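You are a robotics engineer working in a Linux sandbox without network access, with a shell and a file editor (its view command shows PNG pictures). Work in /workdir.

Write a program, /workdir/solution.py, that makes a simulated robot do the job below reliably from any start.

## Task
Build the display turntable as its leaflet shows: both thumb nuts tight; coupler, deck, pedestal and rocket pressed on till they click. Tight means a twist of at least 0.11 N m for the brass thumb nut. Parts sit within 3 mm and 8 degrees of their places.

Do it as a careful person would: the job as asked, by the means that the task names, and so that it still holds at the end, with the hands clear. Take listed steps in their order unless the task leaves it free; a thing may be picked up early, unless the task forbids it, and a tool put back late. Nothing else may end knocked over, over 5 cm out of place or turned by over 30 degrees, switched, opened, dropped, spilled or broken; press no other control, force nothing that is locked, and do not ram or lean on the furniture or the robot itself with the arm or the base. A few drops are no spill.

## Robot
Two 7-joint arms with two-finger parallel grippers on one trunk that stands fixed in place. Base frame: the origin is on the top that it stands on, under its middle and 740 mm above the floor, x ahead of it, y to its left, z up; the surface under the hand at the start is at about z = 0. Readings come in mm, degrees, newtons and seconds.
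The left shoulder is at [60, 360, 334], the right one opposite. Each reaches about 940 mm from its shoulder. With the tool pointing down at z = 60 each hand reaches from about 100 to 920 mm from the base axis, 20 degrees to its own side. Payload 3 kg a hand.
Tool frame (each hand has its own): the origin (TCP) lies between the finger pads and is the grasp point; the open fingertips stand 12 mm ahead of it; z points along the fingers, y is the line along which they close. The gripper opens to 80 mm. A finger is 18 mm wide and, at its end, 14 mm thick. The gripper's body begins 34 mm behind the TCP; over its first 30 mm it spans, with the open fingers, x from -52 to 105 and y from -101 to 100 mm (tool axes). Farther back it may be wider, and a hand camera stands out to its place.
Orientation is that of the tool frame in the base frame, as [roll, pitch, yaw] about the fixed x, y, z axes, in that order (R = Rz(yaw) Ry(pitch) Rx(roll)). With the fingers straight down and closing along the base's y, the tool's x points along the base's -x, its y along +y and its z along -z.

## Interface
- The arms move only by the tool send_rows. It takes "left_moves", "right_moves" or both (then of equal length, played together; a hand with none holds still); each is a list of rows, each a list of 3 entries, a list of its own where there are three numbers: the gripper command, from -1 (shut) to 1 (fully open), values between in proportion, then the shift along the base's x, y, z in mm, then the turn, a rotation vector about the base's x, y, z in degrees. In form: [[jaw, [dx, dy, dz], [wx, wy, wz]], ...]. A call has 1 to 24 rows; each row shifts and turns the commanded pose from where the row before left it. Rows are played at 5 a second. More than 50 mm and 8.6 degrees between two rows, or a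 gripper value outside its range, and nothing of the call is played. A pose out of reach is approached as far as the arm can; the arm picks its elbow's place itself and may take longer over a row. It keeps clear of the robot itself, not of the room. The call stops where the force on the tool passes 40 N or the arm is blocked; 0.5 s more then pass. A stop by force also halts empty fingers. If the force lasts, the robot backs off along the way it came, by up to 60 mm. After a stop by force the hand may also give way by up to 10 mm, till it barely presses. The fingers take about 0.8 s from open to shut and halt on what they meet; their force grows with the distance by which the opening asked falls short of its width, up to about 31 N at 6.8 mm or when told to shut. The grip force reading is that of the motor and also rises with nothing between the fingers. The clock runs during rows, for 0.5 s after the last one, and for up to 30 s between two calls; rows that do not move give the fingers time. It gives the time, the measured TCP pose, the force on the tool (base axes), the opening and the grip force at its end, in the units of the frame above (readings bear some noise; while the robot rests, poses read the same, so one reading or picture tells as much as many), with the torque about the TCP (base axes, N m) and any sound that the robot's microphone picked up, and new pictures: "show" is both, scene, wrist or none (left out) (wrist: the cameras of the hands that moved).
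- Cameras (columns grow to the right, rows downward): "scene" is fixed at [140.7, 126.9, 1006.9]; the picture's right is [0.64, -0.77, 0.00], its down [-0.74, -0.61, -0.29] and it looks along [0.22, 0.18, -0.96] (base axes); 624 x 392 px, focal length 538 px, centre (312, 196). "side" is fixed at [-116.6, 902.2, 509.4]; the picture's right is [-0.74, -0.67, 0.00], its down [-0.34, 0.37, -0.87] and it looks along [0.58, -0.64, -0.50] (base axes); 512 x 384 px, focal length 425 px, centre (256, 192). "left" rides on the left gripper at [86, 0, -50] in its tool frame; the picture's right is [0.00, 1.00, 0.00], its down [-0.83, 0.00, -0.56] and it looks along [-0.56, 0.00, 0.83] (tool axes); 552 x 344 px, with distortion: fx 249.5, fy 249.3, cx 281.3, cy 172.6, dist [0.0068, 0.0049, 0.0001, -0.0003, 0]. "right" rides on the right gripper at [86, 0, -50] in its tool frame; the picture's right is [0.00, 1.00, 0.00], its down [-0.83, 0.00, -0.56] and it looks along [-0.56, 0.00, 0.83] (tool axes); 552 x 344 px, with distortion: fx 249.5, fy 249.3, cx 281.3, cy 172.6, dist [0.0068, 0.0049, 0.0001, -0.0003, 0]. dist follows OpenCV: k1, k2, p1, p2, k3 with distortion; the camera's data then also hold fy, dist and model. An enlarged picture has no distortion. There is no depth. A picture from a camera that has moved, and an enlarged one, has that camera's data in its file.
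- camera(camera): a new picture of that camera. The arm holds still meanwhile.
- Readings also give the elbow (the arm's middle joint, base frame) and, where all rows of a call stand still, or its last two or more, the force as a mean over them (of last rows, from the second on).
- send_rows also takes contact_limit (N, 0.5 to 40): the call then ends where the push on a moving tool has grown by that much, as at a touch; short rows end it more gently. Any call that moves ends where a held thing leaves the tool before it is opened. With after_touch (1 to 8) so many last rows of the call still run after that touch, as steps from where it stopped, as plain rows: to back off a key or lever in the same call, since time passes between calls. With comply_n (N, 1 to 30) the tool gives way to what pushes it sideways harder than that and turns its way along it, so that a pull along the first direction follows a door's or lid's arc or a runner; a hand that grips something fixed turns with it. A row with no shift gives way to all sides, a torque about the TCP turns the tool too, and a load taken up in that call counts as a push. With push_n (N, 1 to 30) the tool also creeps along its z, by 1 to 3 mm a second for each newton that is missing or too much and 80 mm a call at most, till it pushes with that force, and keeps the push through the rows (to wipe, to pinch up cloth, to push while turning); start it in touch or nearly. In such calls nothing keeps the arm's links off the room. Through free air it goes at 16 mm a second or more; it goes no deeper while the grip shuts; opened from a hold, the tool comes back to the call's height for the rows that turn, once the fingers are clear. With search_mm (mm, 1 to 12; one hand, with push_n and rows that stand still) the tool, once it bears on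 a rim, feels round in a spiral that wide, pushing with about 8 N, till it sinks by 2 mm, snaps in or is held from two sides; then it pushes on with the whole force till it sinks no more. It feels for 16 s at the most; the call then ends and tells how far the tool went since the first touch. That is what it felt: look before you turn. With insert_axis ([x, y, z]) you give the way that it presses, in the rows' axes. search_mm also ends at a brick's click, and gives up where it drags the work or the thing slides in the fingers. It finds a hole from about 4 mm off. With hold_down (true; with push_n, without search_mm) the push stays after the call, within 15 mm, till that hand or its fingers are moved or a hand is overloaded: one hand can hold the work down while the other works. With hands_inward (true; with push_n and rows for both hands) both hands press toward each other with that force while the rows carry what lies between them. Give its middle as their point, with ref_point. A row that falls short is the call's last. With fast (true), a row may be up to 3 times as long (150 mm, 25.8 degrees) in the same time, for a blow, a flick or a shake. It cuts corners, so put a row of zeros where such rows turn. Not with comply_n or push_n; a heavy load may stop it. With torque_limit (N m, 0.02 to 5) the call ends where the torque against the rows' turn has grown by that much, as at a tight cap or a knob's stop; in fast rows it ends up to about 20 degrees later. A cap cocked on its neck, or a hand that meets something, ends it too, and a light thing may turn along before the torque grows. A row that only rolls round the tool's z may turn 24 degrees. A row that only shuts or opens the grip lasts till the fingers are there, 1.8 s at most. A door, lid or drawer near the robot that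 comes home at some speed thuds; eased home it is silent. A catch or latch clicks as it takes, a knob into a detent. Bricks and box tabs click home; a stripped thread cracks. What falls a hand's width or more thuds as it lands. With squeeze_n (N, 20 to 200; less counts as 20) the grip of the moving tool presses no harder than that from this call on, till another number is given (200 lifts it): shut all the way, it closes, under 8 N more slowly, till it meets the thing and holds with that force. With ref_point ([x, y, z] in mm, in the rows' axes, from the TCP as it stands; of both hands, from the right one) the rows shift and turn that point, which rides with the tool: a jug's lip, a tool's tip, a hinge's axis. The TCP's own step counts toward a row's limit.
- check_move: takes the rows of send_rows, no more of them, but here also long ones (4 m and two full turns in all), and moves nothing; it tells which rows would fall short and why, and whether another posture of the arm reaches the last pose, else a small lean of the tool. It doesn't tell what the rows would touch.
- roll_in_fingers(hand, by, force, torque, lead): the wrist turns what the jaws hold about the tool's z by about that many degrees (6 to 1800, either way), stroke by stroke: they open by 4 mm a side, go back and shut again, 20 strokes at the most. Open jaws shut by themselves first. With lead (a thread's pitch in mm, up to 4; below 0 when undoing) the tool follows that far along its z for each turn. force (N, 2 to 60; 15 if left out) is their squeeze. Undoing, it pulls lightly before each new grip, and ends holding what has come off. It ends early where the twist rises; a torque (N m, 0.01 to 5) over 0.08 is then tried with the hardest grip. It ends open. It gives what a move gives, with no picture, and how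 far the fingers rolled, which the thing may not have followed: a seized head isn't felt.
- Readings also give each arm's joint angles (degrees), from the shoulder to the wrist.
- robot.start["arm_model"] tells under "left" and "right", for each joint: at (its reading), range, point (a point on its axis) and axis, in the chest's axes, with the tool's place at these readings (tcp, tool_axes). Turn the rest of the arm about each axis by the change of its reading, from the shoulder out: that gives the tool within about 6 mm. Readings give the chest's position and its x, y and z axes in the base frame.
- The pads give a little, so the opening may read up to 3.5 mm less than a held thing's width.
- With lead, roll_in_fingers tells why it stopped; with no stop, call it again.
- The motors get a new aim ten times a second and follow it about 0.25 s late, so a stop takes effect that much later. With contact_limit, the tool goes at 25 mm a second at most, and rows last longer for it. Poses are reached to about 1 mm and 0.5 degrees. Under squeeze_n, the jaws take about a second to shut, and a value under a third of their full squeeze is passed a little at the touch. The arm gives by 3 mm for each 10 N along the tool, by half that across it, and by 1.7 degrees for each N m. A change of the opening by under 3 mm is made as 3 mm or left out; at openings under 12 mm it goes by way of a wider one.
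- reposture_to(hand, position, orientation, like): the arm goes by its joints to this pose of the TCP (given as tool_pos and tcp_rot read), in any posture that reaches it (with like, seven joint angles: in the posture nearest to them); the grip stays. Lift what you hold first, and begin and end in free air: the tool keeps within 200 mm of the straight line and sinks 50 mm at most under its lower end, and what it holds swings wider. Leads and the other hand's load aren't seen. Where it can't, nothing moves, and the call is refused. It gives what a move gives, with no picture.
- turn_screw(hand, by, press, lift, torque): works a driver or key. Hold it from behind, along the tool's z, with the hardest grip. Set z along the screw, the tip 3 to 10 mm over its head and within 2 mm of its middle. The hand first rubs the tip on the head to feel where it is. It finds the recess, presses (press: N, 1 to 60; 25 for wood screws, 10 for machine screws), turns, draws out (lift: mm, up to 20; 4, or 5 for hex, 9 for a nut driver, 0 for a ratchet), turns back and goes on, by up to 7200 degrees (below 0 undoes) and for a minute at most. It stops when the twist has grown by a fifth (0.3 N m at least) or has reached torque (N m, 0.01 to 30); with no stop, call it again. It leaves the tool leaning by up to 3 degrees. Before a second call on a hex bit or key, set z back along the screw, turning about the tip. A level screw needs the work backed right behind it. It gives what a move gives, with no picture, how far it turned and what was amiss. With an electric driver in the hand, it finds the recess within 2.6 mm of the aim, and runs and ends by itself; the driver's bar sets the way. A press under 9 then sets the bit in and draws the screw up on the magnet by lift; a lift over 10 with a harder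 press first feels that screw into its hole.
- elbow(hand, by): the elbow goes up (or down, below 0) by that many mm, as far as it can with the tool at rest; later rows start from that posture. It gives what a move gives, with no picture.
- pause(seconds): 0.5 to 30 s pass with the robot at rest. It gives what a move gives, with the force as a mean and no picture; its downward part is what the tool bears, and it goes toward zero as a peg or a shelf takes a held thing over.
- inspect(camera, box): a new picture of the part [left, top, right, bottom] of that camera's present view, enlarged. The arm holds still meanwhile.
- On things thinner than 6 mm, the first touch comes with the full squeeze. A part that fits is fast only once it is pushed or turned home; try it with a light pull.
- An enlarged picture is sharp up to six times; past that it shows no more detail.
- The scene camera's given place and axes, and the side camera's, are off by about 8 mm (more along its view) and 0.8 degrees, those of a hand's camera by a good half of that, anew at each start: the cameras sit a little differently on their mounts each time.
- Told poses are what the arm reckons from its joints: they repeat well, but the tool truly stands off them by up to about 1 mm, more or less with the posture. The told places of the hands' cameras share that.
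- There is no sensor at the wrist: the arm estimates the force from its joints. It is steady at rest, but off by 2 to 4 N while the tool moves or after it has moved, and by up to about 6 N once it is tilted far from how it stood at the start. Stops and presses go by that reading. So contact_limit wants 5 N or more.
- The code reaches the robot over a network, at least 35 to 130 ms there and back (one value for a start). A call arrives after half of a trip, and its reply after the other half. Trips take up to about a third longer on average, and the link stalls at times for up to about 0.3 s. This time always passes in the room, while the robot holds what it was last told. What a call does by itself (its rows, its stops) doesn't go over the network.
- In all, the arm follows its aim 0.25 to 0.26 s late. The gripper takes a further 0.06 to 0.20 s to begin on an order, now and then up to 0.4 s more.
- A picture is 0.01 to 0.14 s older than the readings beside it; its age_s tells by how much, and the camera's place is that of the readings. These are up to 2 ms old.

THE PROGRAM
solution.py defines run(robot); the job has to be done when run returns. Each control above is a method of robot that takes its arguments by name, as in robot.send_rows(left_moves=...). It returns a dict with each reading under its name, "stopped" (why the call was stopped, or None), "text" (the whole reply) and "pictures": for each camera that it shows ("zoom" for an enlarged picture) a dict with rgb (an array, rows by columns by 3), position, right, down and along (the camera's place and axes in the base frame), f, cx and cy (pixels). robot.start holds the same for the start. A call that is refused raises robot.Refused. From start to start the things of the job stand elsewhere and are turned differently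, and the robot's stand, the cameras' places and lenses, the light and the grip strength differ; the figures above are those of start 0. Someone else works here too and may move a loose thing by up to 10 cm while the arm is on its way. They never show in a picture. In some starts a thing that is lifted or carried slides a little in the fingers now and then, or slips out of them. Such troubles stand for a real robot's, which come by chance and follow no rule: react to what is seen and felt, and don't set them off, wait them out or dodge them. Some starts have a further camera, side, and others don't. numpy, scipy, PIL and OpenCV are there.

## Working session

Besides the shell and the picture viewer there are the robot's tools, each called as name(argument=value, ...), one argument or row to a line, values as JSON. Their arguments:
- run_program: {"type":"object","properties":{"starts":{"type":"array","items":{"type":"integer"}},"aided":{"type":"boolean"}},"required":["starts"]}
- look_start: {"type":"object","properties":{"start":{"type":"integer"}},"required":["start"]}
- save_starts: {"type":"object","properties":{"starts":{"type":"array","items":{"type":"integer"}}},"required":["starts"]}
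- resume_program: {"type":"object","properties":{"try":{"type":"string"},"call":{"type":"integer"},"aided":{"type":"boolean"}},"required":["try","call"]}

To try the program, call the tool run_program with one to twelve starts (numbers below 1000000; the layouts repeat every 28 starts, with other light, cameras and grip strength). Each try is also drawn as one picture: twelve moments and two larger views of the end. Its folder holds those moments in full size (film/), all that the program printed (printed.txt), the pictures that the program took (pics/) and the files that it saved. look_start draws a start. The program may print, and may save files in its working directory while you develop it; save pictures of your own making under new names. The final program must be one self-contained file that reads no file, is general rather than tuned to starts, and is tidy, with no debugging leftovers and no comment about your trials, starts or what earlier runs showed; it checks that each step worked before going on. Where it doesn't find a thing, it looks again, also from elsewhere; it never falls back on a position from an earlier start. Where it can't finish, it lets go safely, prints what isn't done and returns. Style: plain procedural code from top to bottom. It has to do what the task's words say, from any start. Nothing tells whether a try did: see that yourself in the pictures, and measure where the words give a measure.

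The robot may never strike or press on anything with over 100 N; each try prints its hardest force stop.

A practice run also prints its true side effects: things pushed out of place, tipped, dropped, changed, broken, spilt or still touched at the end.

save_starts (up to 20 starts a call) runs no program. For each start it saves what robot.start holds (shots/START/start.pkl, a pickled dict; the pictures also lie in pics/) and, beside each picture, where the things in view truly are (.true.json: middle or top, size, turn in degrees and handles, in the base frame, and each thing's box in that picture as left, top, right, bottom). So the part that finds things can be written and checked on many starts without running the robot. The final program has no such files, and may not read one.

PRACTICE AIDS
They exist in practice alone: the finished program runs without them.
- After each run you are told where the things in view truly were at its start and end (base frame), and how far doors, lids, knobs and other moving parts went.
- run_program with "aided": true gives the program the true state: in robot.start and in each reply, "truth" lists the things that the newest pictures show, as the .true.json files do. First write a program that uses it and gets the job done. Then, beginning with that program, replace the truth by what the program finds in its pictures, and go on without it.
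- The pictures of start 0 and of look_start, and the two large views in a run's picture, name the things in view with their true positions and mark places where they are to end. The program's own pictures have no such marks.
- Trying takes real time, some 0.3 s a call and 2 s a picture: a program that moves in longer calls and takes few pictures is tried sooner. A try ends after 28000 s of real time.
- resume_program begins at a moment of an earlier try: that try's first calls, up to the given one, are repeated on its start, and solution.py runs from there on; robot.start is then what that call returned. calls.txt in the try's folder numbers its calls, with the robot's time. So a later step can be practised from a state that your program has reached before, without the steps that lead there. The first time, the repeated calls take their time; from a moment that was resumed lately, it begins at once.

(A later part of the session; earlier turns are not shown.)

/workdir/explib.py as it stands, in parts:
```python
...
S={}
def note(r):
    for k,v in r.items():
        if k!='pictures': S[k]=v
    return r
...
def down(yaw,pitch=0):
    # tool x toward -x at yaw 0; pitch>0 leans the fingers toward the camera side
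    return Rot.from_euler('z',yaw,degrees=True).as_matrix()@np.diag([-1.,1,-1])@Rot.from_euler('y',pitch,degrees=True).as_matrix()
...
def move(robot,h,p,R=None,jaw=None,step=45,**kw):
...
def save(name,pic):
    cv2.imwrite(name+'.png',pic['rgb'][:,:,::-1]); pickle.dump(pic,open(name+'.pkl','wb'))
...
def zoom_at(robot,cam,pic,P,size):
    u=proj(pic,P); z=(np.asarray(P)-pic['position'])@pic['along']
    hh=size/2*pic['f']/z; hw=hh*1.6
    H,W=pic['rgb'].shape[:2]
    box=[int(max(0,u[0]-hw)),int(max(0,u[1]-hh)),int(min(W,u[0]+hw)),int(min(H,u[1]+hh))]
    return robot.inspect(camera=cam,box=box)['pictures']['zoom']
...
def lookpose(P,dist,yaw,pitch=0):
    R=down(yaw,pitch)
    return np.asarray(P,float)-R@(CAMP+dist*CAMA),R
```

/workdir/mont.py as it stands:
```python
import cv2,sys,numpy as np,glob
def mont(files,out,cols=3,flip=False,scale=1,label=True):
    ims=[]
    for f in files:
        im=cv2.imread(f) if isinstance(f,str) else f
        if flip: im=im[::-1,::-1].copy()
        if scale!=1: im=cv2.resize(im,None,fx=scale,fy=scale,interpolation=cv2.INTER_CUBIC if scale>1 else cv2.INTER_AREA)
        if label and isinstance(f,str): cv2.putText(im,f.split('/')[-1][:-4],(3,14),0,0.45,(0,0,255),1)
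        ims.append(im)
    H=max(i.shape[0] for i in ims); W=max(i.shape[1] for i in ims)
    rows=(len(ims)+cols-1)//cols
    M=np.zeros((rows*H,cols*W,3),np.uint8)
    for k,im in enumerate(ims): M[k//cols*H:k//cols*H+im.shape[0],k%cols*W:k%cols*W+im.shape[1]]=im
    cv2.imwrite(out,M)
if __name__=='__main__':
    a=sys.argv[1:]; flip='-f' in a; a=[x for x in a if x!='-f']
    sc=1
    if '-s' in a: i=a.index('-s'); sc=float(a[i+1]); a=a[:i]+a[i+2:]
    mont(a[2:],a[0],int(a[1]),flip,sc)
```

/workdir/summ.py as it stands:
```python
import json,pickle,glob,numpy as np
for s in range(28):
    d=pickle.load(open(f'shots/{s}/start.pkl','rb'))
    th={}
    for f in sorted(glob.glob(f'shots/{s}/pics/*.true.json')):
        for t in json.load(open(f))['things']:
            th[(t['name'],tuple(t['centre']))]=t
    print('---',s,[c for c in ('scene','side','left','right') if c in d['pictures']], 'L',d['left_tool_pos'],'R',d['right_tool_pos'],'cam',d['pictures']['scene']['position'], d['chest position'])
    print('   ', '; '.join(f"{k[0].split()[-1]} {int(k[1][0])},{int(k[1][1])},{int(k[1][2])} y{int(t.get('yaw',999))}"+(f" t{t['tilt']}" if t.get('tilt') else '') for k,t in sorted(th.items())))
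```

View /workdir/v/a.png

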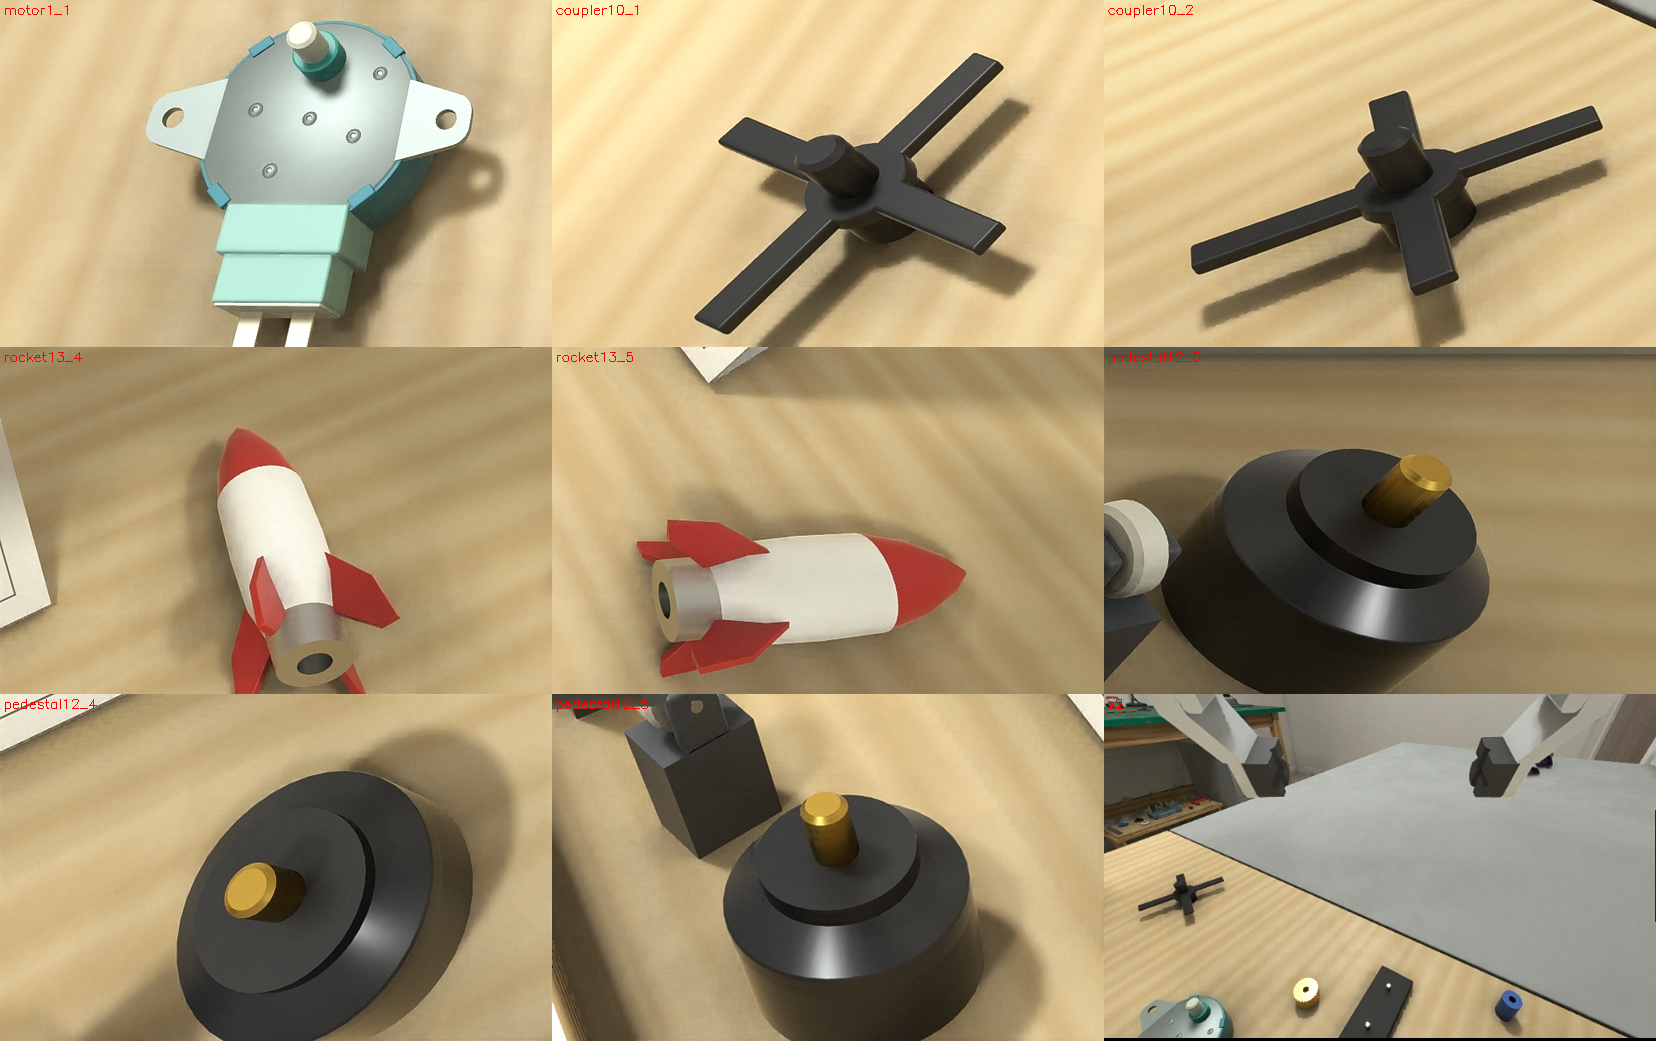

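View /workdir/runs/006_start0/film.png

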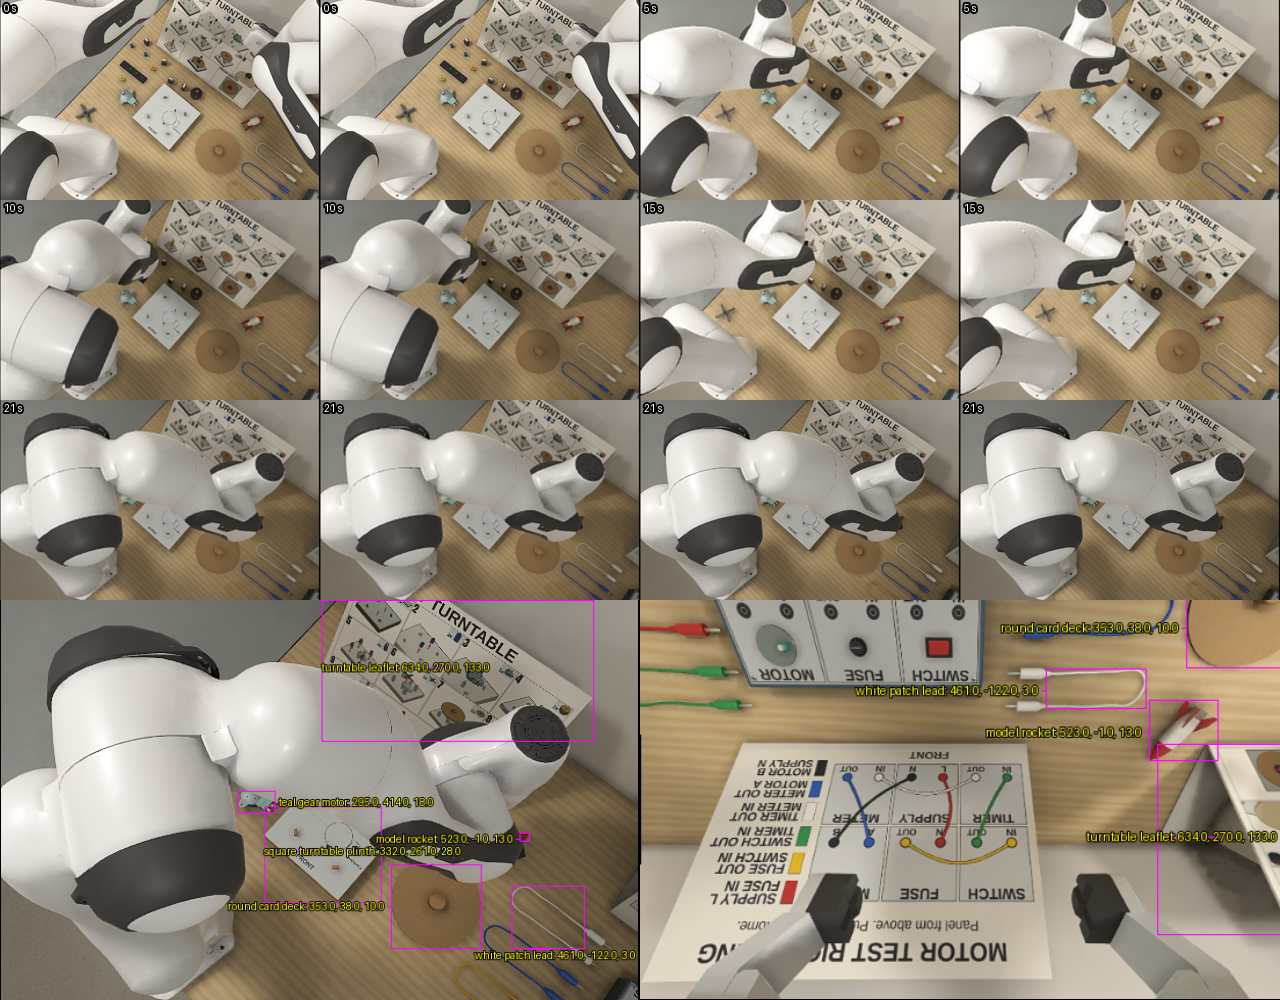

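```bash
cd /workdir; cat runs/006_start0/pics/*left.json | head -c 900; echo; python3 - <<'E'
import json,glob,pickle
sizes={}
for s in range(28):
    for f in glob.glob(f'shots/{s}/pics/*.true.json'):
        for t in json.load(open(f))['things']:
            sizes.setdefault(t['name'],set()).add((tuple(t['size']) if 'size' in t else None, tuple(k for k in t if k not in('name','centre','size','yaw','tilt','foot_top_z','box'))))
for k,v in sizes.items(): print(k,v)
for s in range(28):
    d=pickle.load(open(f'shots/{s}/start.pkl','rb')); p=d['pictures']['left']; q=d['pictures']['right']
    print(s,p['rgb'].shape,p['f'],p['cx'],p['cy'],p.get('dist'),q['f'],d['pictures']['scene']['f'],d['pictures']['scene']['rgb'].shape,d['pictures']['side']['position'], d['left_joint angles'])
E
```

```text
{"position": [351.9, 510.1, 371.5], "right": [-0.0011, 1.0, 0.0012], "down": [0.8282, 0.0003, 0.5604], "along": [0.5604, 0.0016, -0.8282], "f": 249.5, "cx": 281.3, "cy": 172.6, "fy": 249.3, "dist": [0.0068, 0.0049, 0.0001, -0.0003, 0], "model": "radial", "age_s": 0.106}{"position": [314.5, 430.2, 220.1], "right": [-0.0012, 1.0, 0.0014], "down": [0.8284, 0.0002, 0.5603], "along": [0.5603, 0.0018, -0.8284], "f": 249.5, "cx": 281.3, "cy": 172.6, "fy": 249.3, "dist": [0.0068, 0.0049, 0.0001, -0.0003, 0], "model": "radial", "age_s": 0.113}{"position": [400.8, 343.6, 250.6], "right": [-1.0, -0.0038, 0.0015], "down": [-0.0023, 0.8241, 0.5665], "along": [-0.0033, 0.5665, -0.8241], "f": 249.5, "cx": 281.3, "cy": 172.6, "fy": 249.3, "dist": [0.0068, 0.0049, 0.0001, -0.0003, 0], "model": "radial", "age_s": 0.112}{"position": [430.6, 434.6, 187.9], "right": [-0.8665, -0.4991, 0.0004], "down": [-0.29
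square turntable plinth {((180.0, 180.0, 56.0), ())}
teal gear motor {((72.0, 74.0, 36.0), ())}
nylon spacer {((12.0, 12.0, 20.0), ())}
roller post {((20.0, 14.0, 41.0), ())}
brass thumb nut {((18.0, 18.0, 13.0), ())}
cross coupler {((77.0, 77.0, 26.0), ())}
round card deck {((160.0, 160.0, 20.0), ())}
round pedestal {((44.0, 44.0, 41.0), ())}
model rocket {((46.0, 46.0, 87.0), ())}
turntable leaflet {((420.0, 193.0, 265.0), ())}
pin rack {((122.0, 28.0, 14.0), ())}
white patch lead {(None, ('corners', 'top_z'))}
white banana plug {((13.0, 13.0, 57.0), ())}
blue patch lead {(None, ('corners', 'top_z'))}
wiring chart {((420.0, 193.0, 265.0), ())}
0 (344, 552, 3) 249.5 281.3 172.6 [ 0.0068  0.0049  0.0001 -0.0003  0.    ] 249.5 538.5 (392, 624, 3) [-116.6  902.2  509.4] [-24.6, -24.1, 2.8, 145.1, 1.3, 59.0, -22.8]
1 (344, 552, 3) 249.5 281.3 172.6 [ 0.0068  0.0049  0.0001 -0.0003  0.    ] 249.5 538.5 (392, 624, 3) [ 122.7 1179.7  534.8] [-18.7, -22.5, 0.2, 141.8, 0.1, 60.8, -18.6]
2 (344, 552, 3) 249.5 281.3 172.6 [ 0.0068  0.0049  0.0001 -0.0003  0.    ] 249.5 526.1 (392, 624, 3) [ -99.6 1022.6  368.1] [-21.5, -21.6, -0.9, 140.6, -0.3, 60.9, -22.1]
3 (344, 552, 3) 249.5 281.3 172.6 [ 0.0068  0.0049  0.0001 -0.0003  0.    ] 249.5 538.0 (392, 624, 3) [ 508.2 1128.8  387.5] [-33.2, -35.6, 3.1, 160.0, 2.2, 55.6, -31.9]
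4 (344, 552, 3) 249.5 281.3 172.6 [ 0.0068  0.0049  0.0001 -0.0003  0.    ] 249.5 530.2 (392, 624, 3) [ 103.5 1072.4  354.8] [-34.8, -29.4, 1.4, 154.0, 0.8, 55.4, -34.1]
5 (344, 552, 3) 249.5 281.3 172.6 [ 0.0068  0.0049  0.0001 -0.0003  0.    ] 249.5 538.5 (392, 624, 3) [ 83.9 904.1 421.4] [-14.5, -33.4, 1.0, 147.4, 0.6, 65.9, -13.9]
6 (344, 552, 3) 249.5 281.3 172.6 [ 0.0068  0.0049  0.0001 -0.0003  0.    ] 249.5 496.8 (392, 624, 3) [ 455.6 -715.7  417.6] [-21.4, -23.8, 0.0, 145.2, 0.0, 58.7, -21.4]
7 (344, 552, 3) 249.5 281.3 172.6 [ 0.0068  0.0049  0.0001 -0.0003  0.    ] 249.5 538.5 (392, 624, 3) [ 13.1 841.7 475.2] [-16.4, -17.7, 1.5, 142.4, 0.5, 55.4, -15.4]
8 (344, 552, 3) 249.5 281.3 172.6 [ 0.0068  0.0049  0.0001 -0.0003  0.    ] 249.5 484.1 (392, 624, 3) [158.1 905.7 485.7] [-12.3, -13.8, -0.5, 143.1, -0.1, 50.8, -12.7]
9 (344, 552, 3) 249.5 281.3 172.6 [ 0.0068  0.0049  0.0001 -0.0003  0.    ] 249.5 538.5 (392, 624, 3) [-344.1 1116.6  379.4] [-89.2, -21.3, 0.3, 143.1, 0.1, 58.2, -88.9]
10 (344, 552, 3) 249.5 281.3 172.6 [ 0.0068  0.0049  0.0001 -0.0003  0.    ] 249.5 538.5 (392, 624, 3) [  9.2 936.  473.5] [-22.6, -24.0, 1.5, 151.0, 0.8, 53.0, -21.7]
11 (344, 552, 3) 249.5 281.3 172.6 [ 0.0068  0.0049  0.0001 -0.0003  0.    ] 249.5 469.6 (392, 624, 3) [ -94.3 1275.7  378.8] [-19.3, -23.2, 0.1, 142.2, 0.0, 61.1, -19.3]
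12 (344, 552, 3) 249.5 281.3 172.6 [ 0.0068  0.0049  0.0001 -0.0003  0.    ] 249.5 538.5 (392, 624, 3) [  48.3 1335.3  420.5] [-90.2, -17.6, 1.3, 147.1, 0.5, 50.6, -89.2]
13 (344, 552, 3) 249.5 281.3 172.6 [ 0.0068  0.0049  0.0001 -0.0003  0.    ] 249.5 538.5 (392, 624, 3) [  36.3 1038.2  337.9] [-19.5, -33.2, 0.5, 156.2, 0.3, 57.1, -19.3]
14 (344, 552, 3) 249.5 281.3 172.6 [ 0.0068  0.0049  0.0001 -0.0003  0.    ] 249.5 538.5 (392, 624, 3) [ 382.2 -686.7  397.4] [-15.7, -22.7, 0.1, 144.7, 0.0, 57.8, -15.7]
15 (344, 552, 3) 249.5 281.3 172.6 [ 0.0068  0.0049  0.0001 -0.0003  0.    ] 249.5 459.0 (392, 624, 3) [ 68.4 915.1 386.9] [-6.4, -6.8, 0.7, 136.5, 0.1, 50.2, -5.8]
16 (344, 552, 3) 249.5 281.3 172.6 [ 0.0068  0.0049  0.0001 -0.0003  0.    ] 249.5 531.2 (392, 624, 3) [ 17.6 956.7 452. ] [-19.3, -22.2, -0.6, 145.2, -0.3, 57.0, -19.8]
17 (344, 552, 3) 249.5 281.3 172.6 [ 0.0068  0.0049  0.0001 -0.0003  0.    ] 249.5 538.5 (392, 624, 3) [-153.6 1275.2  352.9] [-2.5, -53.1, -12.9, 161.1, -10.9, 71.5, -6.9]
18 (344, 552, 3) 249.5 281.3 172.6 [ 0.0068  0.0049  0.0001 -0.0003  0.    ] 249.5 408.8 (392, 624, 3) [ 392.2 1010.8  373.4] [-37.5, -30.8, 4.6, 158.1, 3.0, 52.7, -35.3]
19 (344, 552, 3) 249.5 281.3 172.6 [ 0.0068  0.0049  0.0001 -0.0003  0.    ] 249.5 538.5 (392, 624, 3) [  -2.9 1146.9  314.1] [-18.0, -43.0, 4.3, 159.3, 3.2, 63.6, -16.2]
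20 (344, 552, 3) 249.5 281.3 172.6 [ 0.0068  0.0049  0.0001 -0.0003  0.    ] 249.5 538.5 (392, 624, 3) [ 58.8 940.7 305.8] [4.4, -50.6, -29.9, 163.3, -25.0, 65.4, -4.6]
21 (344, 552, 3) 249.5 281.3 172.6 [ 0.0068  0.0049  0.0001 -0.0003  0.    ] 249.5 513.1 (392, 624, 3) [118.1 963.9 415.8] [-27.3, -22.0, 0.9, 146.4, 0.4, 55.6, -26.7]
22 (344, 552, 3) 249.5 281.3 172.6 [ 0.0068  0.0049  0.0001 -0.0003  0.    ] 249.5 538.5 (392, 624, 3) [ 28.4 961.4 421.4] [-21.0, -27.0, -1.8, 153.6, -1.1, 53.5, -22.0]
23 (344, 552, 3) 249.5 281.3 172.6 [ 0.0068  0.0049  0.0001 -0.0003  0.    ] 249.5 424.4 (392, 624, 3) [-15.5 986.3 357.2] [-24.2, -21.5, -0.7, 142.5, -0.3, 59.0, -24.7]
24 (344, 552, 3) 249.5 281.3 172.6 [ 0.0068  0.0049  0.0001 -0.0003  0.    ] 249.5 495.3 (392, 624, 3) [ 128.  -657.3  528. ] [-18.7, -25.7, -0.8, 144.5, -0.3, 61.1, -19.1]
25 (344, 552, 3) 249.5 281.3 172.6 [ 0.0068  0.0049  0.0001 -0.0003  0.    ] 249.5 537.8 (392, 624, 3) [-118.8 1208.8  406. ] [-33.2, -37.2, 1.9, 156.9, 1.3, 60.3, -32.3]
26 (344, 552, 3) 249.5 281.3 172.6 [ 0.0068  0.0049  0.0001 -0.0003  0.    ] 249.5 538.5 (392, 624, 3) [-60.3 844.6 515.5] [-10.3, -25.8, -0.2, 144.3, -0.1, 61.4, -10.4]
27 (344, 552, 3) 249.5 281.3 172.6 [ 0.0068  0.0049  0.0001 -0.0003  0.    ] 249.5 538.5 (392, 624, 3) [  15.5 1006.3  327.4] [-35.6, -25.9, 2.7, 156.6, 1.6, 49.2, -34.2]
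```

```bash
cd /workdir
cat > kin.py <<'E'
import numpy as np,pickle
from scipy.spatial.transform import Rotation as Rot
d=pickle.load(open('shots/0/start.pkl','rb'))
M=d['arm_model']['left']; CH=np.array(d['chest position'])
def rot(a,t):
    K=np.array([[0,-a[2],a[1]],[a[2],0,-a[0]],[-a[1],a[0],0]]); return np.eye(3)+np.sin(t)*K+(1-np.cos(t))*K@K
def fk(q,M=M):
    R=np.eye(3); t=CH.copy(); P=[];A=[]
    for i in range(7):
        a=np.array(M['axis'][i]); a/=np.linalg.norm(a); p=np.array(M['point'][i])
        P.append(R@p+t); A.append(R@a)
        r=rot(a,np.radians(q[i]-M['at'][i])); t=t+R@(p-r@p); R=R@r
    return R@M['tcp']+t, R@np.array(M['tool_axes']).T, np.array(P),np.array(A)
if __name__=='__main__':
    np.set_printoptions(precision=3,suppress=True)
    print(fk([0]*7)); print(fk([0]*7,d['arm_model']['right']))
    print(fk([-33.5, -98.8, 78.6, 173.9, 79.7, 100.0, -27.7])[:3])
    print(fk([-62.0, -17.5, 44.4, 161.1, -12.9, 36.0, 111.2])[:2])
E
python3 kin.py; ls -la --time-style=full-iso runs/006_start0/pics | sed -n '4p;$p'; ls -la --time-style=full-iso runs/006_start0 | head -8
```

```text
(array([ -27.99 ,  360.135, 1241.189]), array([[ 1.,  0.,  0.],
       [-0.,  1., -0.],
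       [-0.,  0.,  1.]]), array([[  59.9  ,  360.1  ,  334.1  ],
       [  59.9  ,  360.1  ,  334.1  ],
       [  59.982,  360.082,  650.148],
       [ 142.421,  360.116,  650.165],
       [  59.995,  360.07 , 1034.194],
       [  59.995,  360.07 , 1034.194],
       [ -27.98 ,  360.085, 1141.189]]), array([[ 0.,  0., -1.],
       [ 0.,  1.,  0.],
       [-0., -0., -1.],
       [ 0.,  1., -0.],
       [-0.,  0., -1.],
       [-0.,  1.,  0.],
       [-0.,  0., -1.]]))
(array([ -28.164, -359.889, 1241.238]), array([[ 1.,  0., -0.],
       [-0.,  1.,  0.],
       [ 0., -0.,  1.]]), array([[  59.9  , -359.9  ,  334.1  ],
       [  59.9  , -359.9  ,  334.1  ],
       [  59.852, -359.954,  650.152],
       [ 142.381, -359.879,  650.148],
       [  59.837, -359.855, 1034.154],
       [  59.837, -359.855, 1034.154],
       [ -28.15 , -359.902, 1141.238]]), array([[ 0.,  0.,  1.],
       [ 0.,  1.,  0.],
       [-0., -0.,  1.],
       [ 0.,  1., -0.],
       [-0.,  0.,  1.],
       [ 0.,  1., -0.],
       [-0.,  0.,  1.]]))
(array([290.89 , 260.088, 175.902]), array([[-1.   ,  0.005, -0.   ],
       [ 0.005,  1.   , -0.002],
       [ 0.   , -0.002, -1.   ]]), array([[  59.9  ,  360.1  ,  334.1  ],
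       [  59.9  ,  360.1  ,  334.1  ],
       [-200.553,  187.705,  285.83 ],
       [-158.062,  118.927,  301.965],
       [ 212.751,  219.964,  382.967],
       [ 212.751,  219.964,  382.967],
       [ 290.862,  260.251,  275.902]]))
(array([380.728, 519.776, 170.394]), array([[ 0.467, -0.868, -0.17 ],
       [-0.815, -0.497,  0.297],
       [-0.342, -0.   , -0.94 ]]))
-rw-r--r-- 1 agent agent    270 1970-01-01 00:00:00.000000000 +0000 000_left.json
-rw-r--r-- 1 agent agent 222144 1970-01-01 00:00:00.000000000 +0000 048_zoom.png
total 30056
drwxr-xr-x 4 agent agent    4096 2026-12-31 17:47:09.923066009 +0000 .
drwxr-xr-x 6 agent agent    4096 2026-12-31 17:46:43.903064765 +0000 ..
-rw-r--r-- 1 agent agent     768 1970-01-01 00:00:00.000000000 +0000 calls.txt
-rw-r--r-- 1 agent agent  575152 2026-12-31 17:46:53.942838535 +0000 coupler10_1.pkl
-rw-r--r-- 1 agent agent  227994 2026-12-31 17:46:53.939065245 +0000 coupler10_1.png
-rw-r--r-- 1 agent agent  575152 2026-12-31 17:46:56.437827432 +0000 coupler10_2.pkl
-rw-r--r-- 1 agent agent  221626 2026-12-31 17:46:56.435065364 +0000 coupler10_2.png
```

```bash
cd /workdir; cat explib.py > solution.py; cat >> solution.py <<'E'
def run(robot):
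    note(robot.start)
    r=move(robot,'left',[400,330,300],down(0))
    q,R=lookpose([400,330,370],400,90,-56)
    r=move(robot,'right',q,R); print(q,S['right_tool_pos'],S['right_tcp_rot'],S['right_joint angles'])
    for i,yaw in enumerate((0,90)):
        r=move(robot,'left',[400,330,300],down(yaw)); print(S['left_tool_pos'],S['left_tcp_rot'])
        p=robot.camera(camera='right')['pictures']['right']
        save('h%d'%i,zoom_at(robot,'right',p,[400,330,400],300))
        save('f%d'%i,zoom_at(robot,'right',p,[400,330,325],90))
    for j,jaw in enumerate((-0.5,-1)):
        r=move(robot,'left',[400,330,300],down(90),jaw=jaw); r=move(robot,'left',[400,330,300],down(90),jaw=jaw);print(S['left_opening'],S['left_grip_force'])
        save('f%d'%(j+2),zoom_at(robot,'right',p,[400,330,325],90))
    print(robot.check_move(left_moves=[[1,[-250,170,-280],[0,0,0]]])['text'])
    print(robot.check_move(left_moves=[[1,[-296,157,-280],[0,0,0]]])['text'])
    print(robot.check_move(left_moves=[[1,[-296,157,-280],[0,0,90]]]))
    print(robot.check_move(left_moves=[[1,[-180,-10,-230],[0,0,-90]]])['text'])
    q,R=lookpose([40,0,200],450,170,-35)
    r=move(robot,'right',q,R); print(q,S['right_tool_pos'],S['right_tcp_rot'],S['right_joint angles'])
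    save('post',robot.camera(camera='right')['pictures']['right'])
E
```

```text
(no output)
```

run_program(
  starts=[0],
  aided=true,
)

```text
start 0: the program ran to its end; ended at 15 s after 22 calls; force stops 0; side effects: none; picture: runs/007_start0/film.png
truly, at the start (base frame, mm): square turntable plinth middle [332.0, 261.0, 28.0], turned -92.0 degrees; teal gear motor middle [295.0, 414.0, 18.0], turned -90.0 degrees; nylon spacer middle [469.0, 551.0, 10.0], turned 31.0 degrees; nylon spacer middle [475.0, 484.0, 10.0], turned -8.0 degrees; roller post middle [450.0, 336.0, 21.0], turned 97.0 degrees; roller post middle [493.0, 404.0, 21.0], turned -63.0 degrees; roller post middle [517.0, 515.0, 21.0], turned 80.0 degrees; roller post middle [462.0, 281.0, 21.0], turned -166.0 degrees; brass thumb nut middle [448.0, 423.0, 7.0], turned -144.0 degrees; brass thumb nut middle [338.0, 487.0, 7.0], turned 136.0 degrees; cross coupler middle [150.0, 502.0, 13.0], turned 68.0 degrees; round card deck middle [353.0, 38.0, 10.0], turned -80.0 degrees; round pedestal middle [473.0, 229.0, 21.0], turned -166.0 degrees; model rocket middle [523.0, -1.0, 13.0], turned 60.0 degrees; turntable leaflet middle [634.0, 270.0, 133.0], turned -90.0 degrees; pin rack middle [390.0, 475.0, 7.0], turned -90.0 degrees
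truly, at the end (base frame, mm): square turntable plinth middle [332.0, 261.0, 28.0], turned -92.0 degrees; teal gear motor middle [295.0, 414.0, 18.0], turned -90.0 degrees; nylon spacer middle [469.0, 551.0, 10.0], turned 31.0 degrees; nylon spacer middle [475.0, 484.0, 10.0], turned -8.0 degrees; roller post middle [450.0, 336.0, 21.0], turned 97.0 degrees; roller post middle [493.0, 404.0, 21.0], turned -63.0 degrees; roller post middle [517.0, 515.0, 21.0], turned 80.0 degrees; roller post middle [462.0, 281.0, 21.0], turned -166.0 degrees; brass thumb nut middle [448.0, 423.0, 7.0], turned -144.0 degrees; brass thumb nut middle [338.0, 487.0, 7.0], turned 136.0 degrees; cross coupler middle [150.0, 502.0, 13.0], turned 68.0 degrees; round card deck middle [353.0, 38.0, 10.0], turned -80.0 degrees; round pedestal middle [473.0, 229.0, 21.0], turned -166.0 degrees; model rocket middle [523.0, -1.0, 13.0], turned 60.0 degrees; turntable leaflet middle [634.0, 270.0, 133.0], turned -90.0 degrees; pin rack middle [390.0, 475.0, 7.0], turned -90.0 degrees
t_top_z': [0.0, 57.0]}, {'name': 'teal gear motor', 'centre': [295.0, 414.0, 18.0], 'size': [72.0, 74.0, 36.0], 'yaw': -90.0, 'tilt': 0, 'foot_top_z': [0.0, 36.0]}, {'name': 'nylon spacer', 'centre': [469.0, 551.0, 10.0], 'size': [12.0, 12.0, 20.0], 'yaw': 31.0, 'tilt': 0, 'foot_top_z': [0.0, 20.0]}, {'name': 'nylon spacer', 'centre': [475.0, 484.0, 10.0], 'size': [12.0, 12.0, 20.0], 'yaw': -8.0, 'tilt': 0, 'foot_top_z': [0.0, 20.0]}, {'name': 'roller post', 'centre': [450.0, 336.0, 21.0], 'size': [20.0, 14.0, 41.0], 'yaw': 97.0, 'tilt': 0, 'foot_top_z': [0.0, 41.0]}, {'name': 'roller post', 'centre': [493.0, 404.0, 21.0], 'size': [20.0, 14.0, 41.0], 'yaw': -63.0, 'tilt': 0, 'foot_top_z': [0.0, 41.0]}, {'name': 'roller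 post', 'centre': [517.0, 515.0, 21.0], 'size': [20.0, 14.0, 41.0], 'yaw': 80.0, 'tilt': 0, 'foot_top_z': [0.0, 41.0]}, {'name': 'roller post', 'centre': [462.0, 281.0, 21.0], 'size': [20.0, 14.0, 41.0], 'yaw': -166.0, 'tilt': 0, 'foot_top_z': [0.0, 41.0]}, {'name': 'brass thumb nut', 'centre': [448.0, 423.0, 7.0], 'size': [18.0, 18.0, 13.0], 'yaw': -144.0, 'tilt': 0, 'foot_top_z': [0.0, 13.0]}, {'name': 'brass thumb nut', 'centre': [338.0, 487.0, 7.0], 'size': [18.0, 18.0, 13.0], 'yaw': 136.0, 'tilt': 0, 'foot_top_z': [0.0, 13.0]}, {'name': 'cross coupler', 'centre': [150.0, 502.0, 13.0], 'size': [77.0, 77.0, 26.0], 'yaw': 68.0, 'tilt': 0, 'foot_top_z': [0.0, 26.0]}, {'name': 'round card deck', 'centre': [353.0, 38.0, 10.0], 'size': [160.0, 160.0, 20.0], 'yaw': -80.0, 'tilt': 0, 'foot_top_z': [0.0, 20.0]}, {'name': 'round pedestal', 'centre': [473.0, 229.0, 21.0], 'size': [44.0, 44.0, 41.0], 'yaw': -166.0, 'tilt': 0, 'foot_top_z': [0.0, 41.0]}, {'name': 'model rocket', 'centre': [523.0, -1.0, 13.0], 'size': [46.0, 46.0, 87.0], 'yaw': 60.0, 'tilt': 95, 'foot_top_z': [-23.0, 49.0]}, {'name': 'turntable leaflet', 'centre': [634.0, 270.0, 133.0], 'size': [420.0, 193.0, 265.0], 'yaw': -90.0, 'tilt': 0, 'foot_top_z': [0.0, 265.0]}, {'name': 'pin rack', 'centre': [390.0, 475.0, 7.0], 'size': [122.0, 28.0, 14.0], 'yaw': -90.0, 'tilt': 0, 'foot_top_z': [0.0, 14.0]}], 'pictures': {}}
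left hand would fall short: row 1 (row 1: the arm would meet the robot's body; short by 153.0 mm and 47.0 degrees; no clear posture reaches the last pose from here; it does with the tool turned by [0.0, 30.0, 0.0] degrees about the base axes)
[356.12957079 -55.74217273 369.58061038] [355.8, -55.9, 369.7] [-180.0, 34.6, -9.8] [51.0, -8.5, -15.7, 122.2, 21.7, 91.4, -138.7]
```

```bash
cd /workdir/runs/007_start0; cut -c1-420 printed.txt;  python3 ../../mont.py ../../v/a.png 3 -f h0.png h1.png post.png f[0-3].png
```

```text
[400.          19.54247175 413.28527911] [399.4, 19.3, 414.1] [-179.7, 56.3, -89.7] [50.5, -22.7, -8.9, 142.3, 68.0, 38.7, -97.2]
[399.7, 330.0, 299.9] [180.0, -0.1, -180.0]
[400.5, 330.0, 299.9] [179.9, 0.2, -89.8]
19.9 0.0
0.0 24.2
left hand would fall short: row 1 (row 1: the arm would meet the robot's body; short by 276.0 mm and 0.0 degrees; no clear posture reaches the last pose from here; it does with the tool turned by [-11.0, 11.0, 0.0] degrees about the base axes)
left hand would fall short: row 1 (row 1: the arm would meet the robot's body; short by 311.0 mm and 0.0 degrees; no clear posture reaches the last pose from here)
{'stopped': None, 'text': "left hand would fall short: row 1 (row 1: the arm would meet the robot's body; short by 310.0 mm and 64.0 degrees; no clear posture reaches the last pose from here)", 'left hand would fall short': "row 1 (row 1: the arm would meet the robot's body; short by 310.0 mm and 64.0 degrees; no clear posture reaches the last pose from here)", 'truth': [{'name': 'square turntable plinth', 'centre': 
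left hand would fall short: row 1 (row 1: the arm would meet the robot's body; short by 153.0 mm and 47.0 degrees; no clear posture reaches the last pose from here; it does with the tool turned by [0.0, 30.0, 0.0] degrees about the base axes)
[356.12957079 -55.74217273 369.58061038] [355.8, -55.9, 369.7] [-180.0, 34.6, -9.8] [51.0, -8.5, -15.7, 122.2, 21.7, 91.4, -138.7]
```

View /workdir/v/a.png

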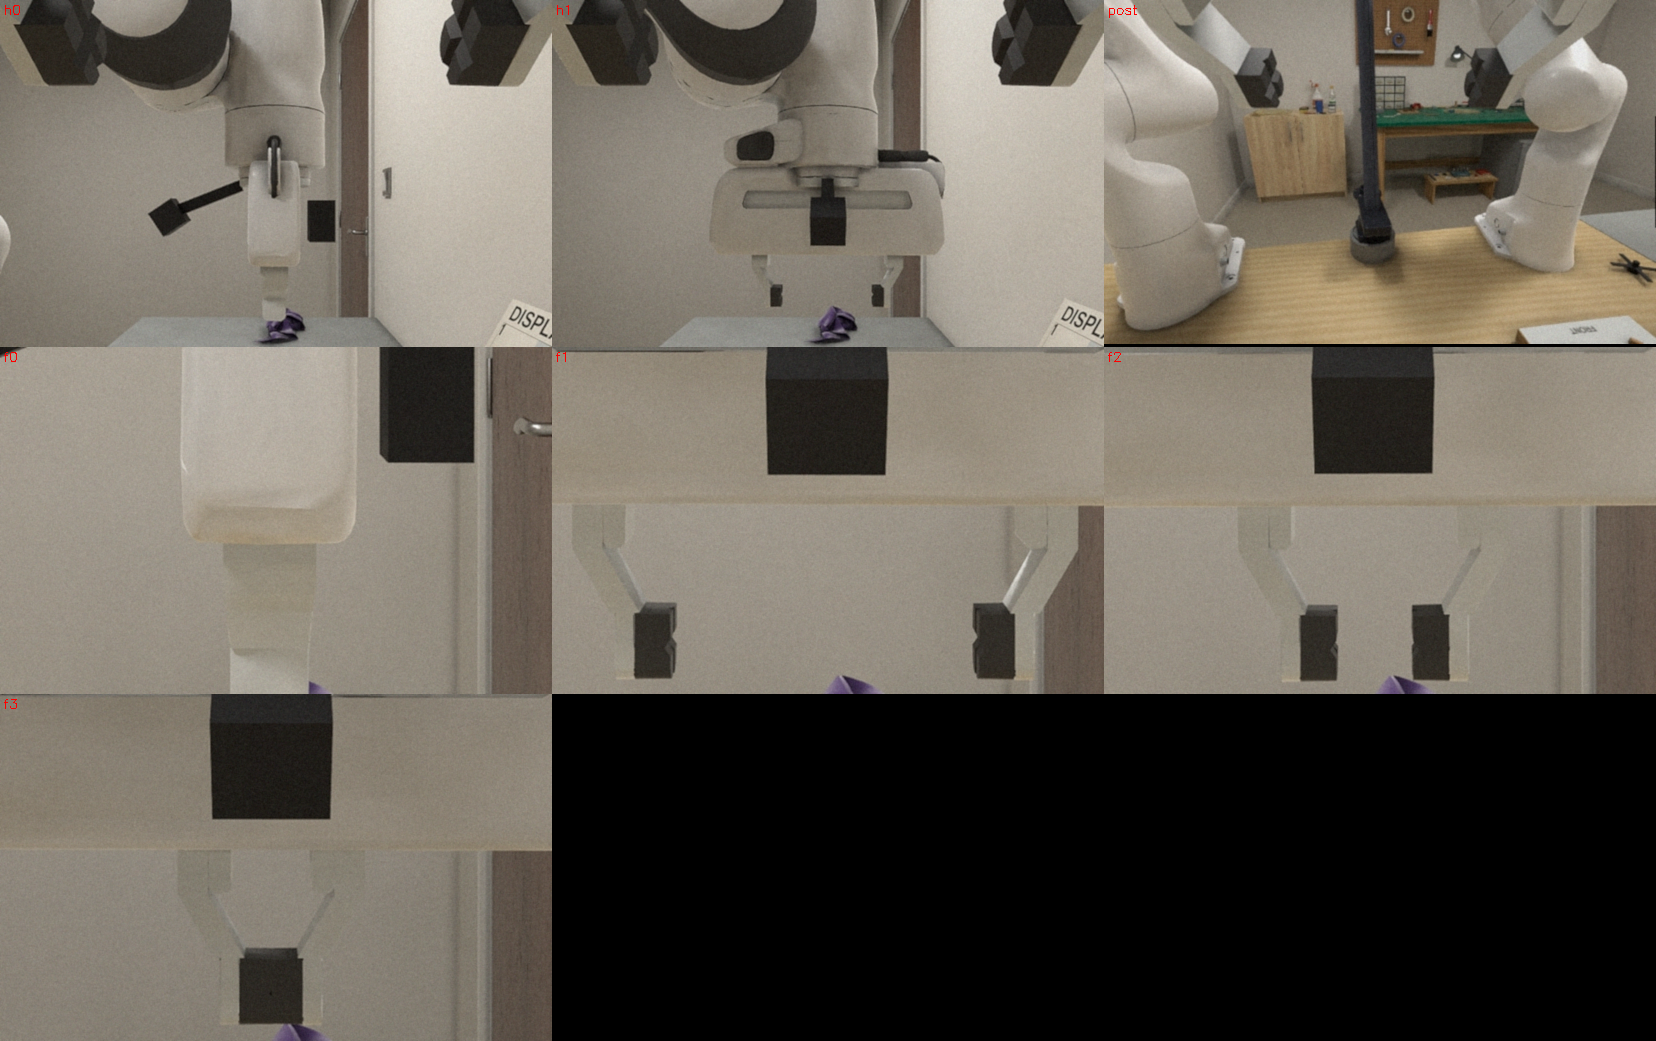

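```bash
cd /workdir; cat > ik.py <<'E'
import numpy as np
from scipy.spatial.transform import Rotation as Rot
SH={'left':np.array([60.,360,334]),'right':np.array([60.,-360,334])}
SIGN={'left':np.array([-1,1,-1,1,-1,1,-1.]),'right':np.ones(7)}
RANGE=np.array([[-164,164],[-99,99],[-164,164],[6,174],[-164,164],[-33,179],[-209,119.]])
def unit(v): return v/np.linalg.norm(v,axis=-1,keepdims=True)
def dot(a,b): return (a*b).sum(-1)
def ang(a,b,axis): return np.degrees(np.arctan2(dot(np.cross(a,b),axis),dot(a,b)))
def postures(hand,p,R,step=4):
    """all joint solutions; returns q (n,7) and link points"""
    q7=np.repeat(np.arange(RANGE[6,0]+1,RANGE[6,1],step),4); n=len(q7)
    br=np.tile([1,1,-1,-1],n//4)[:,None]; fl=np.tile([1,-1,1,-1],n//4)
    t=np.radians(q7*SIGN[hand][6])[:,None]; x,y,z=R.T
    u=np.cos(t)*x-np.sin(t)*y; a6=np.cross(z,u)
    W=p-207*z+88*u; S=SH[hand]; v=W-S; d=np.linalg.norm(v,axis=1)[:,None]; v=v/d
    A,B=np.hypot(316,82.5),np.hypot(384,82.5)
    with np.errstate(invalid='ignore'):
        gw=np.arccos((B*B+d*d-A*A)/(2*B*d)); gf=gw+np.arctan2(82.5,384)
        c=dot(v,a6)[:,None]; e1=unit(a6-c*v); e2=np.cross(v,e1)
        ca=-np.cos(gf)*c/(np.sin(gf)*np.sqrt(1-c*c)); w=ca*e1+br*np.sqrt(1-ca*ca)*e2
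        f=np.cos(gf)*v+np.sin(gf)*w; a4=np.cross(v,w)
        gs=np.arccos((A*A+d*d-B*B)/(2*A*d))+np.arctan2(82.5,316)
        up=np.cos(gs)*v-np.sin(gs)*w
        E=S+316*up+82.5*np.cross(a4,up)
        q2=fl*np.degrees(np.arccos(up[:,2])); q1=np.arctan2(fl*up[:,1],fl*up[:,0])
    a2=np.stack([-np.sin(q1),np.cos(q1),0*q1],1)
    q=np.stack([np.degrees(q1),q2,ang(a2,a4,up),ang(up,f,a4)%360,ang(a4,a6,f),(ang(f,z,a6)+90)%360-90,q7*SIGN[hand][6]],1)*SIGN[hand]
    ok=np.all((q>RANGE[:,0])&(q<RANGE[:,1]),1)
    return q[ok],dict(W=W[ok],E=E[ok],f=f[ok],up=up[ok],a6=a6[ok],a4=a4[ok],a2=a2[ok],u=u[ok])
def down(yaw,pitch=0):
    return Rot.from_euler('z',yaw,degrees=True).as_matrix()@np.diag([-1.,1,-1])@Rot.from_euler('y',pitch,degrees=True).as_matrix()
if __name__=='__main__':
    from kin import *
    np.set_printoptions(precision=0,suppress=True,linewidth=200)
    for h in ('left','right'):
        p=np.array([400,100,60.]);R=down(30,10)
        q,L=postures(h,p,R,20)
        for a in q[::3]:
            f=fk(a,d['arm_model'][h]); print(h,a,f[0]-p,abs(f[1]-R).max().round(3))
    for r in (140,170,200,230,260):
        q,L=postures('left',np.array([60+r,360,70.]),down(180),10)
        print('r',r)
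        for a,W in zip(q,L['W']):
            if a[1]>-60 and abs(a[2])<100: print('  ',a,W-SH['left'])
E
python3 ik.py
```

```text
left [123.  93. -82. 140. 100.  97.  12.] [-0.  0.  0.] 0.0
left [-66. -56. 107. 140.  80.  64.  12.] [-0.  0.  0.] 0.0
left [ 22.  16.  14. 147.  14.  22.  52.] [-0.  0.  0.] 0.0
left [ 150.  -33. -124.  145.  -42.   29.   92.] [-0.  0.  0.] 0.0
right [ 99.  47. -49. 111.  48.  56.  -8.] [-0.  0.  0.] 0.0
right [ 29.  36.  24. 114. -15.  43.  32.] [-0.  0.  0.] 0.0
r 140
   [  67.    4.  -84.  173. -149.   -7.  -48.] [199.  65. -57.]
   [-113.   -4.   96.  173. -149.   -7.  -48.] [199.  65. -57.]
   [  57.    3.  -70.  172. -156.   -8.  -38.] [209.  54. -57.]
   [  45.    3.  -55.  171. -162.   -8.  -28.] [218.  41. -57.]
   [-50.   3.  62. 171. 159.  -8.  32.] [215. -47. -57.]
   [-61.   4.  76. 172. 153.  -7.  42.] [205. -59. -57.]
   [-70.   4.  88. 174. 146.  -7.  52.] [194. -69. -57.]
   [110.  -4. -92. 174. 146.  -7.  52.] [194. -69. -57.]
r 170
   [  66.    9.  -88.  174. -124.  -11.  -78.] [188.  86. -57.]
   [-114.   -9.   92.  174. -124.  -11.  -78.] [188.  86. -57.]
   [  59.    8.  -79.  172. -131.  -10.  -68.] [203.  82. -57.]
   [  52.    7.  -70.  170. -139.  -10.  -58.] [217.  75. -57.]
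   [  44.    6.  -59.  168. -146.  -10.  -48.] [229.  65. -57.]
   [  36.    6.  -48.  167. -153.  -10.  -38.] [239.  54. -57.]
   [  27.    6.  -36.  166. -160.  -10.  -28.] [248.  41. -57.]
   [-31.   6.  41. 166. 158. -10.  32.] [245. -47. -57.]
   [-39.   6.  53. 168. 151. -10.  42.] [235. -59. -57.]
   [-48.   7.  64. 169. 143. -10.  52.] [224. -69. -57.]
   [-55.   7.  74. 171. 136. -10.  62.] [211. -78. -57.]
   [-62.   8.  83. 172. 128. -11.  72.] [197. -84. -57.]
   [118.  -8. -97. 172. 128. -11.  72.] [197. -84. -57.]
r 200
   [ 69.  29. -86. 174. -97. -29. -98.] [188.  87. -57.]
   [-111.  -29.   94.  174.  -97.  -29.  -98.] [188.  87. -57.]
   [  64.   18.  -83.  171. -110.  -19.  -88.] [203.  88. -57.]
   [-116.  -18.   97.  171. -110.  -19.  -88.] [203.  88. -57.]
   [  58.   14.  -77.  169. -119.  -16.  -78.] [218.  86. -57.]
   [  52.   12.  -69.  167. -128.  -14.  -68.] [233.  82. -57.]
   [  45.   11.  -60.  165. -136.  -13.  -58.] [247.  75. -57.]
   [  38.   10.  -51.  163. -144.  -13.  -48.] [259.  65. -57.]
   [  30.    9.  -41.  162. -152.  -13.  -38.] [269.  54. -57.]
   [  22.    9.  -30.  161. -159.  -12.  -28.] [278.  41. -57.]
   [-18.   8.  24. 160. 164. -12.  22.] [282. -33. -57.]
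   [-26.   9.  35. 161. 156. -12.  32.] [275. -47. -57.]
   [-33.   9.  45. 163. 149. -13.  42.] [265. -59. -57.]
   [-41.  10.  55. 164. 141. -13.  52.] [254. -69. -57.]
   [-48.  11.  64. 166. 133. -14.  62.] [241. -78. -57.]
   [-54.  13.  72. 168. 124. -15.  72.] [227. -84. -57.]
   [-60.  15.  79. 170. 116. -17.  82.] [212. -87. -57.]
   [-66.  20.  85. 172. 105. -21.  92.] [197. -88. -57.]
   [114. -20. -95. 172. 105. -21.  92.] [197. -88. -57.]
r 230
   [  63.   28.  -79.  166. -104.  -29.  -88.] [233.  88. -57.]
   [  56.   20.  -72.  164. -115.  -21.  -78.] [248.  86. -57.]
   [  50.   17.  -65.  162. -125.  -18.  -68.] [263.  82. -57.]
   [  43.   15.  -56.  160. -133.  -17.  -58.] [277.  75. -57.]
   [  36.   13.  -47.  158. -142.  -16.  -48.] [289.  65. -57.]
   [  28.   12.  -38.  157. -150.  -15.  -38.] [299.  54. -57.]
   [  21.   12.  -28.  156. -158.  -15.  -28.] [308.  41. -57.]
   [-17.  12.  22. 155. 163. -15.  22.] [312. -33. -57.]
   [-24.  12.  32. 156. 155. -15.  32.] [305. -47. -57.]
   [-31.  13.  42. 157. 147. -16.  42.] [295. -59. -57.]
   [-38.  14.  51. 159. 138. -16.  52.] [284. -69. -57.]
   [-46.  15.  60. 161. 130. -17.  62.] [271. -78. -57.]
   [-52.  18.  68. 163. 121. -19.  72.] [257. -84. -57.]
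   [-59.  23.  75. 165. 111. -23.  82.] [242. -87. -57.]
r 260
   [-120.   79.   77.  172. -101.   77. -128.] [206.  69. -57.]
   [-109.   26.   84.  172.  -79.   26. -128.] [206.  69. -57.]
   [  71.  -26.  -96.  172.  -79.   26. -128.] [206.  69. -57.]
   [  57.   28.  -71.  159. -111.  -29.  -78.] [278.  86. -57.]
   [  50.   22.  -63.  157. -121.  -23.  -68.] [293.  82. -57.]
   [  42.   19.  -55.  155. -131.  -21.  -58.] [307.  75. -57.]
   [  35.   17.  -46.  153. -140.  -19.  -48.] [319.  65. -57.]
   [  28.   16.  -37.  152. -148.  -18.  -38.] [329.  54. -57.]
   [  21.   15.  -27.  150. -157.  -18.  -28.] [338.  41. -57.]
   [-16.  15.  21. 150. 162. -17.  22.] [342. -33. -57.]
   [-24.  15.  31. 151. 153. -18.  32.] [335. -47. -57.]
   [-31.  16.  40. 152. 145. -19.  42.] [325. -59. -57.]
   [-38.  18.  50. 154. 136. -20.  52.] [314. -69. -57.]
   [-45.  20.  58. 156. 127. -22.  62.] [301. -78. -57.]
   [-53.  24.  67. 158. 117. -25.  72.] [287. -84. -57.]
   [-61.  33.  74. 160. 106. -33.  82.] [272. -87. -57.]
```

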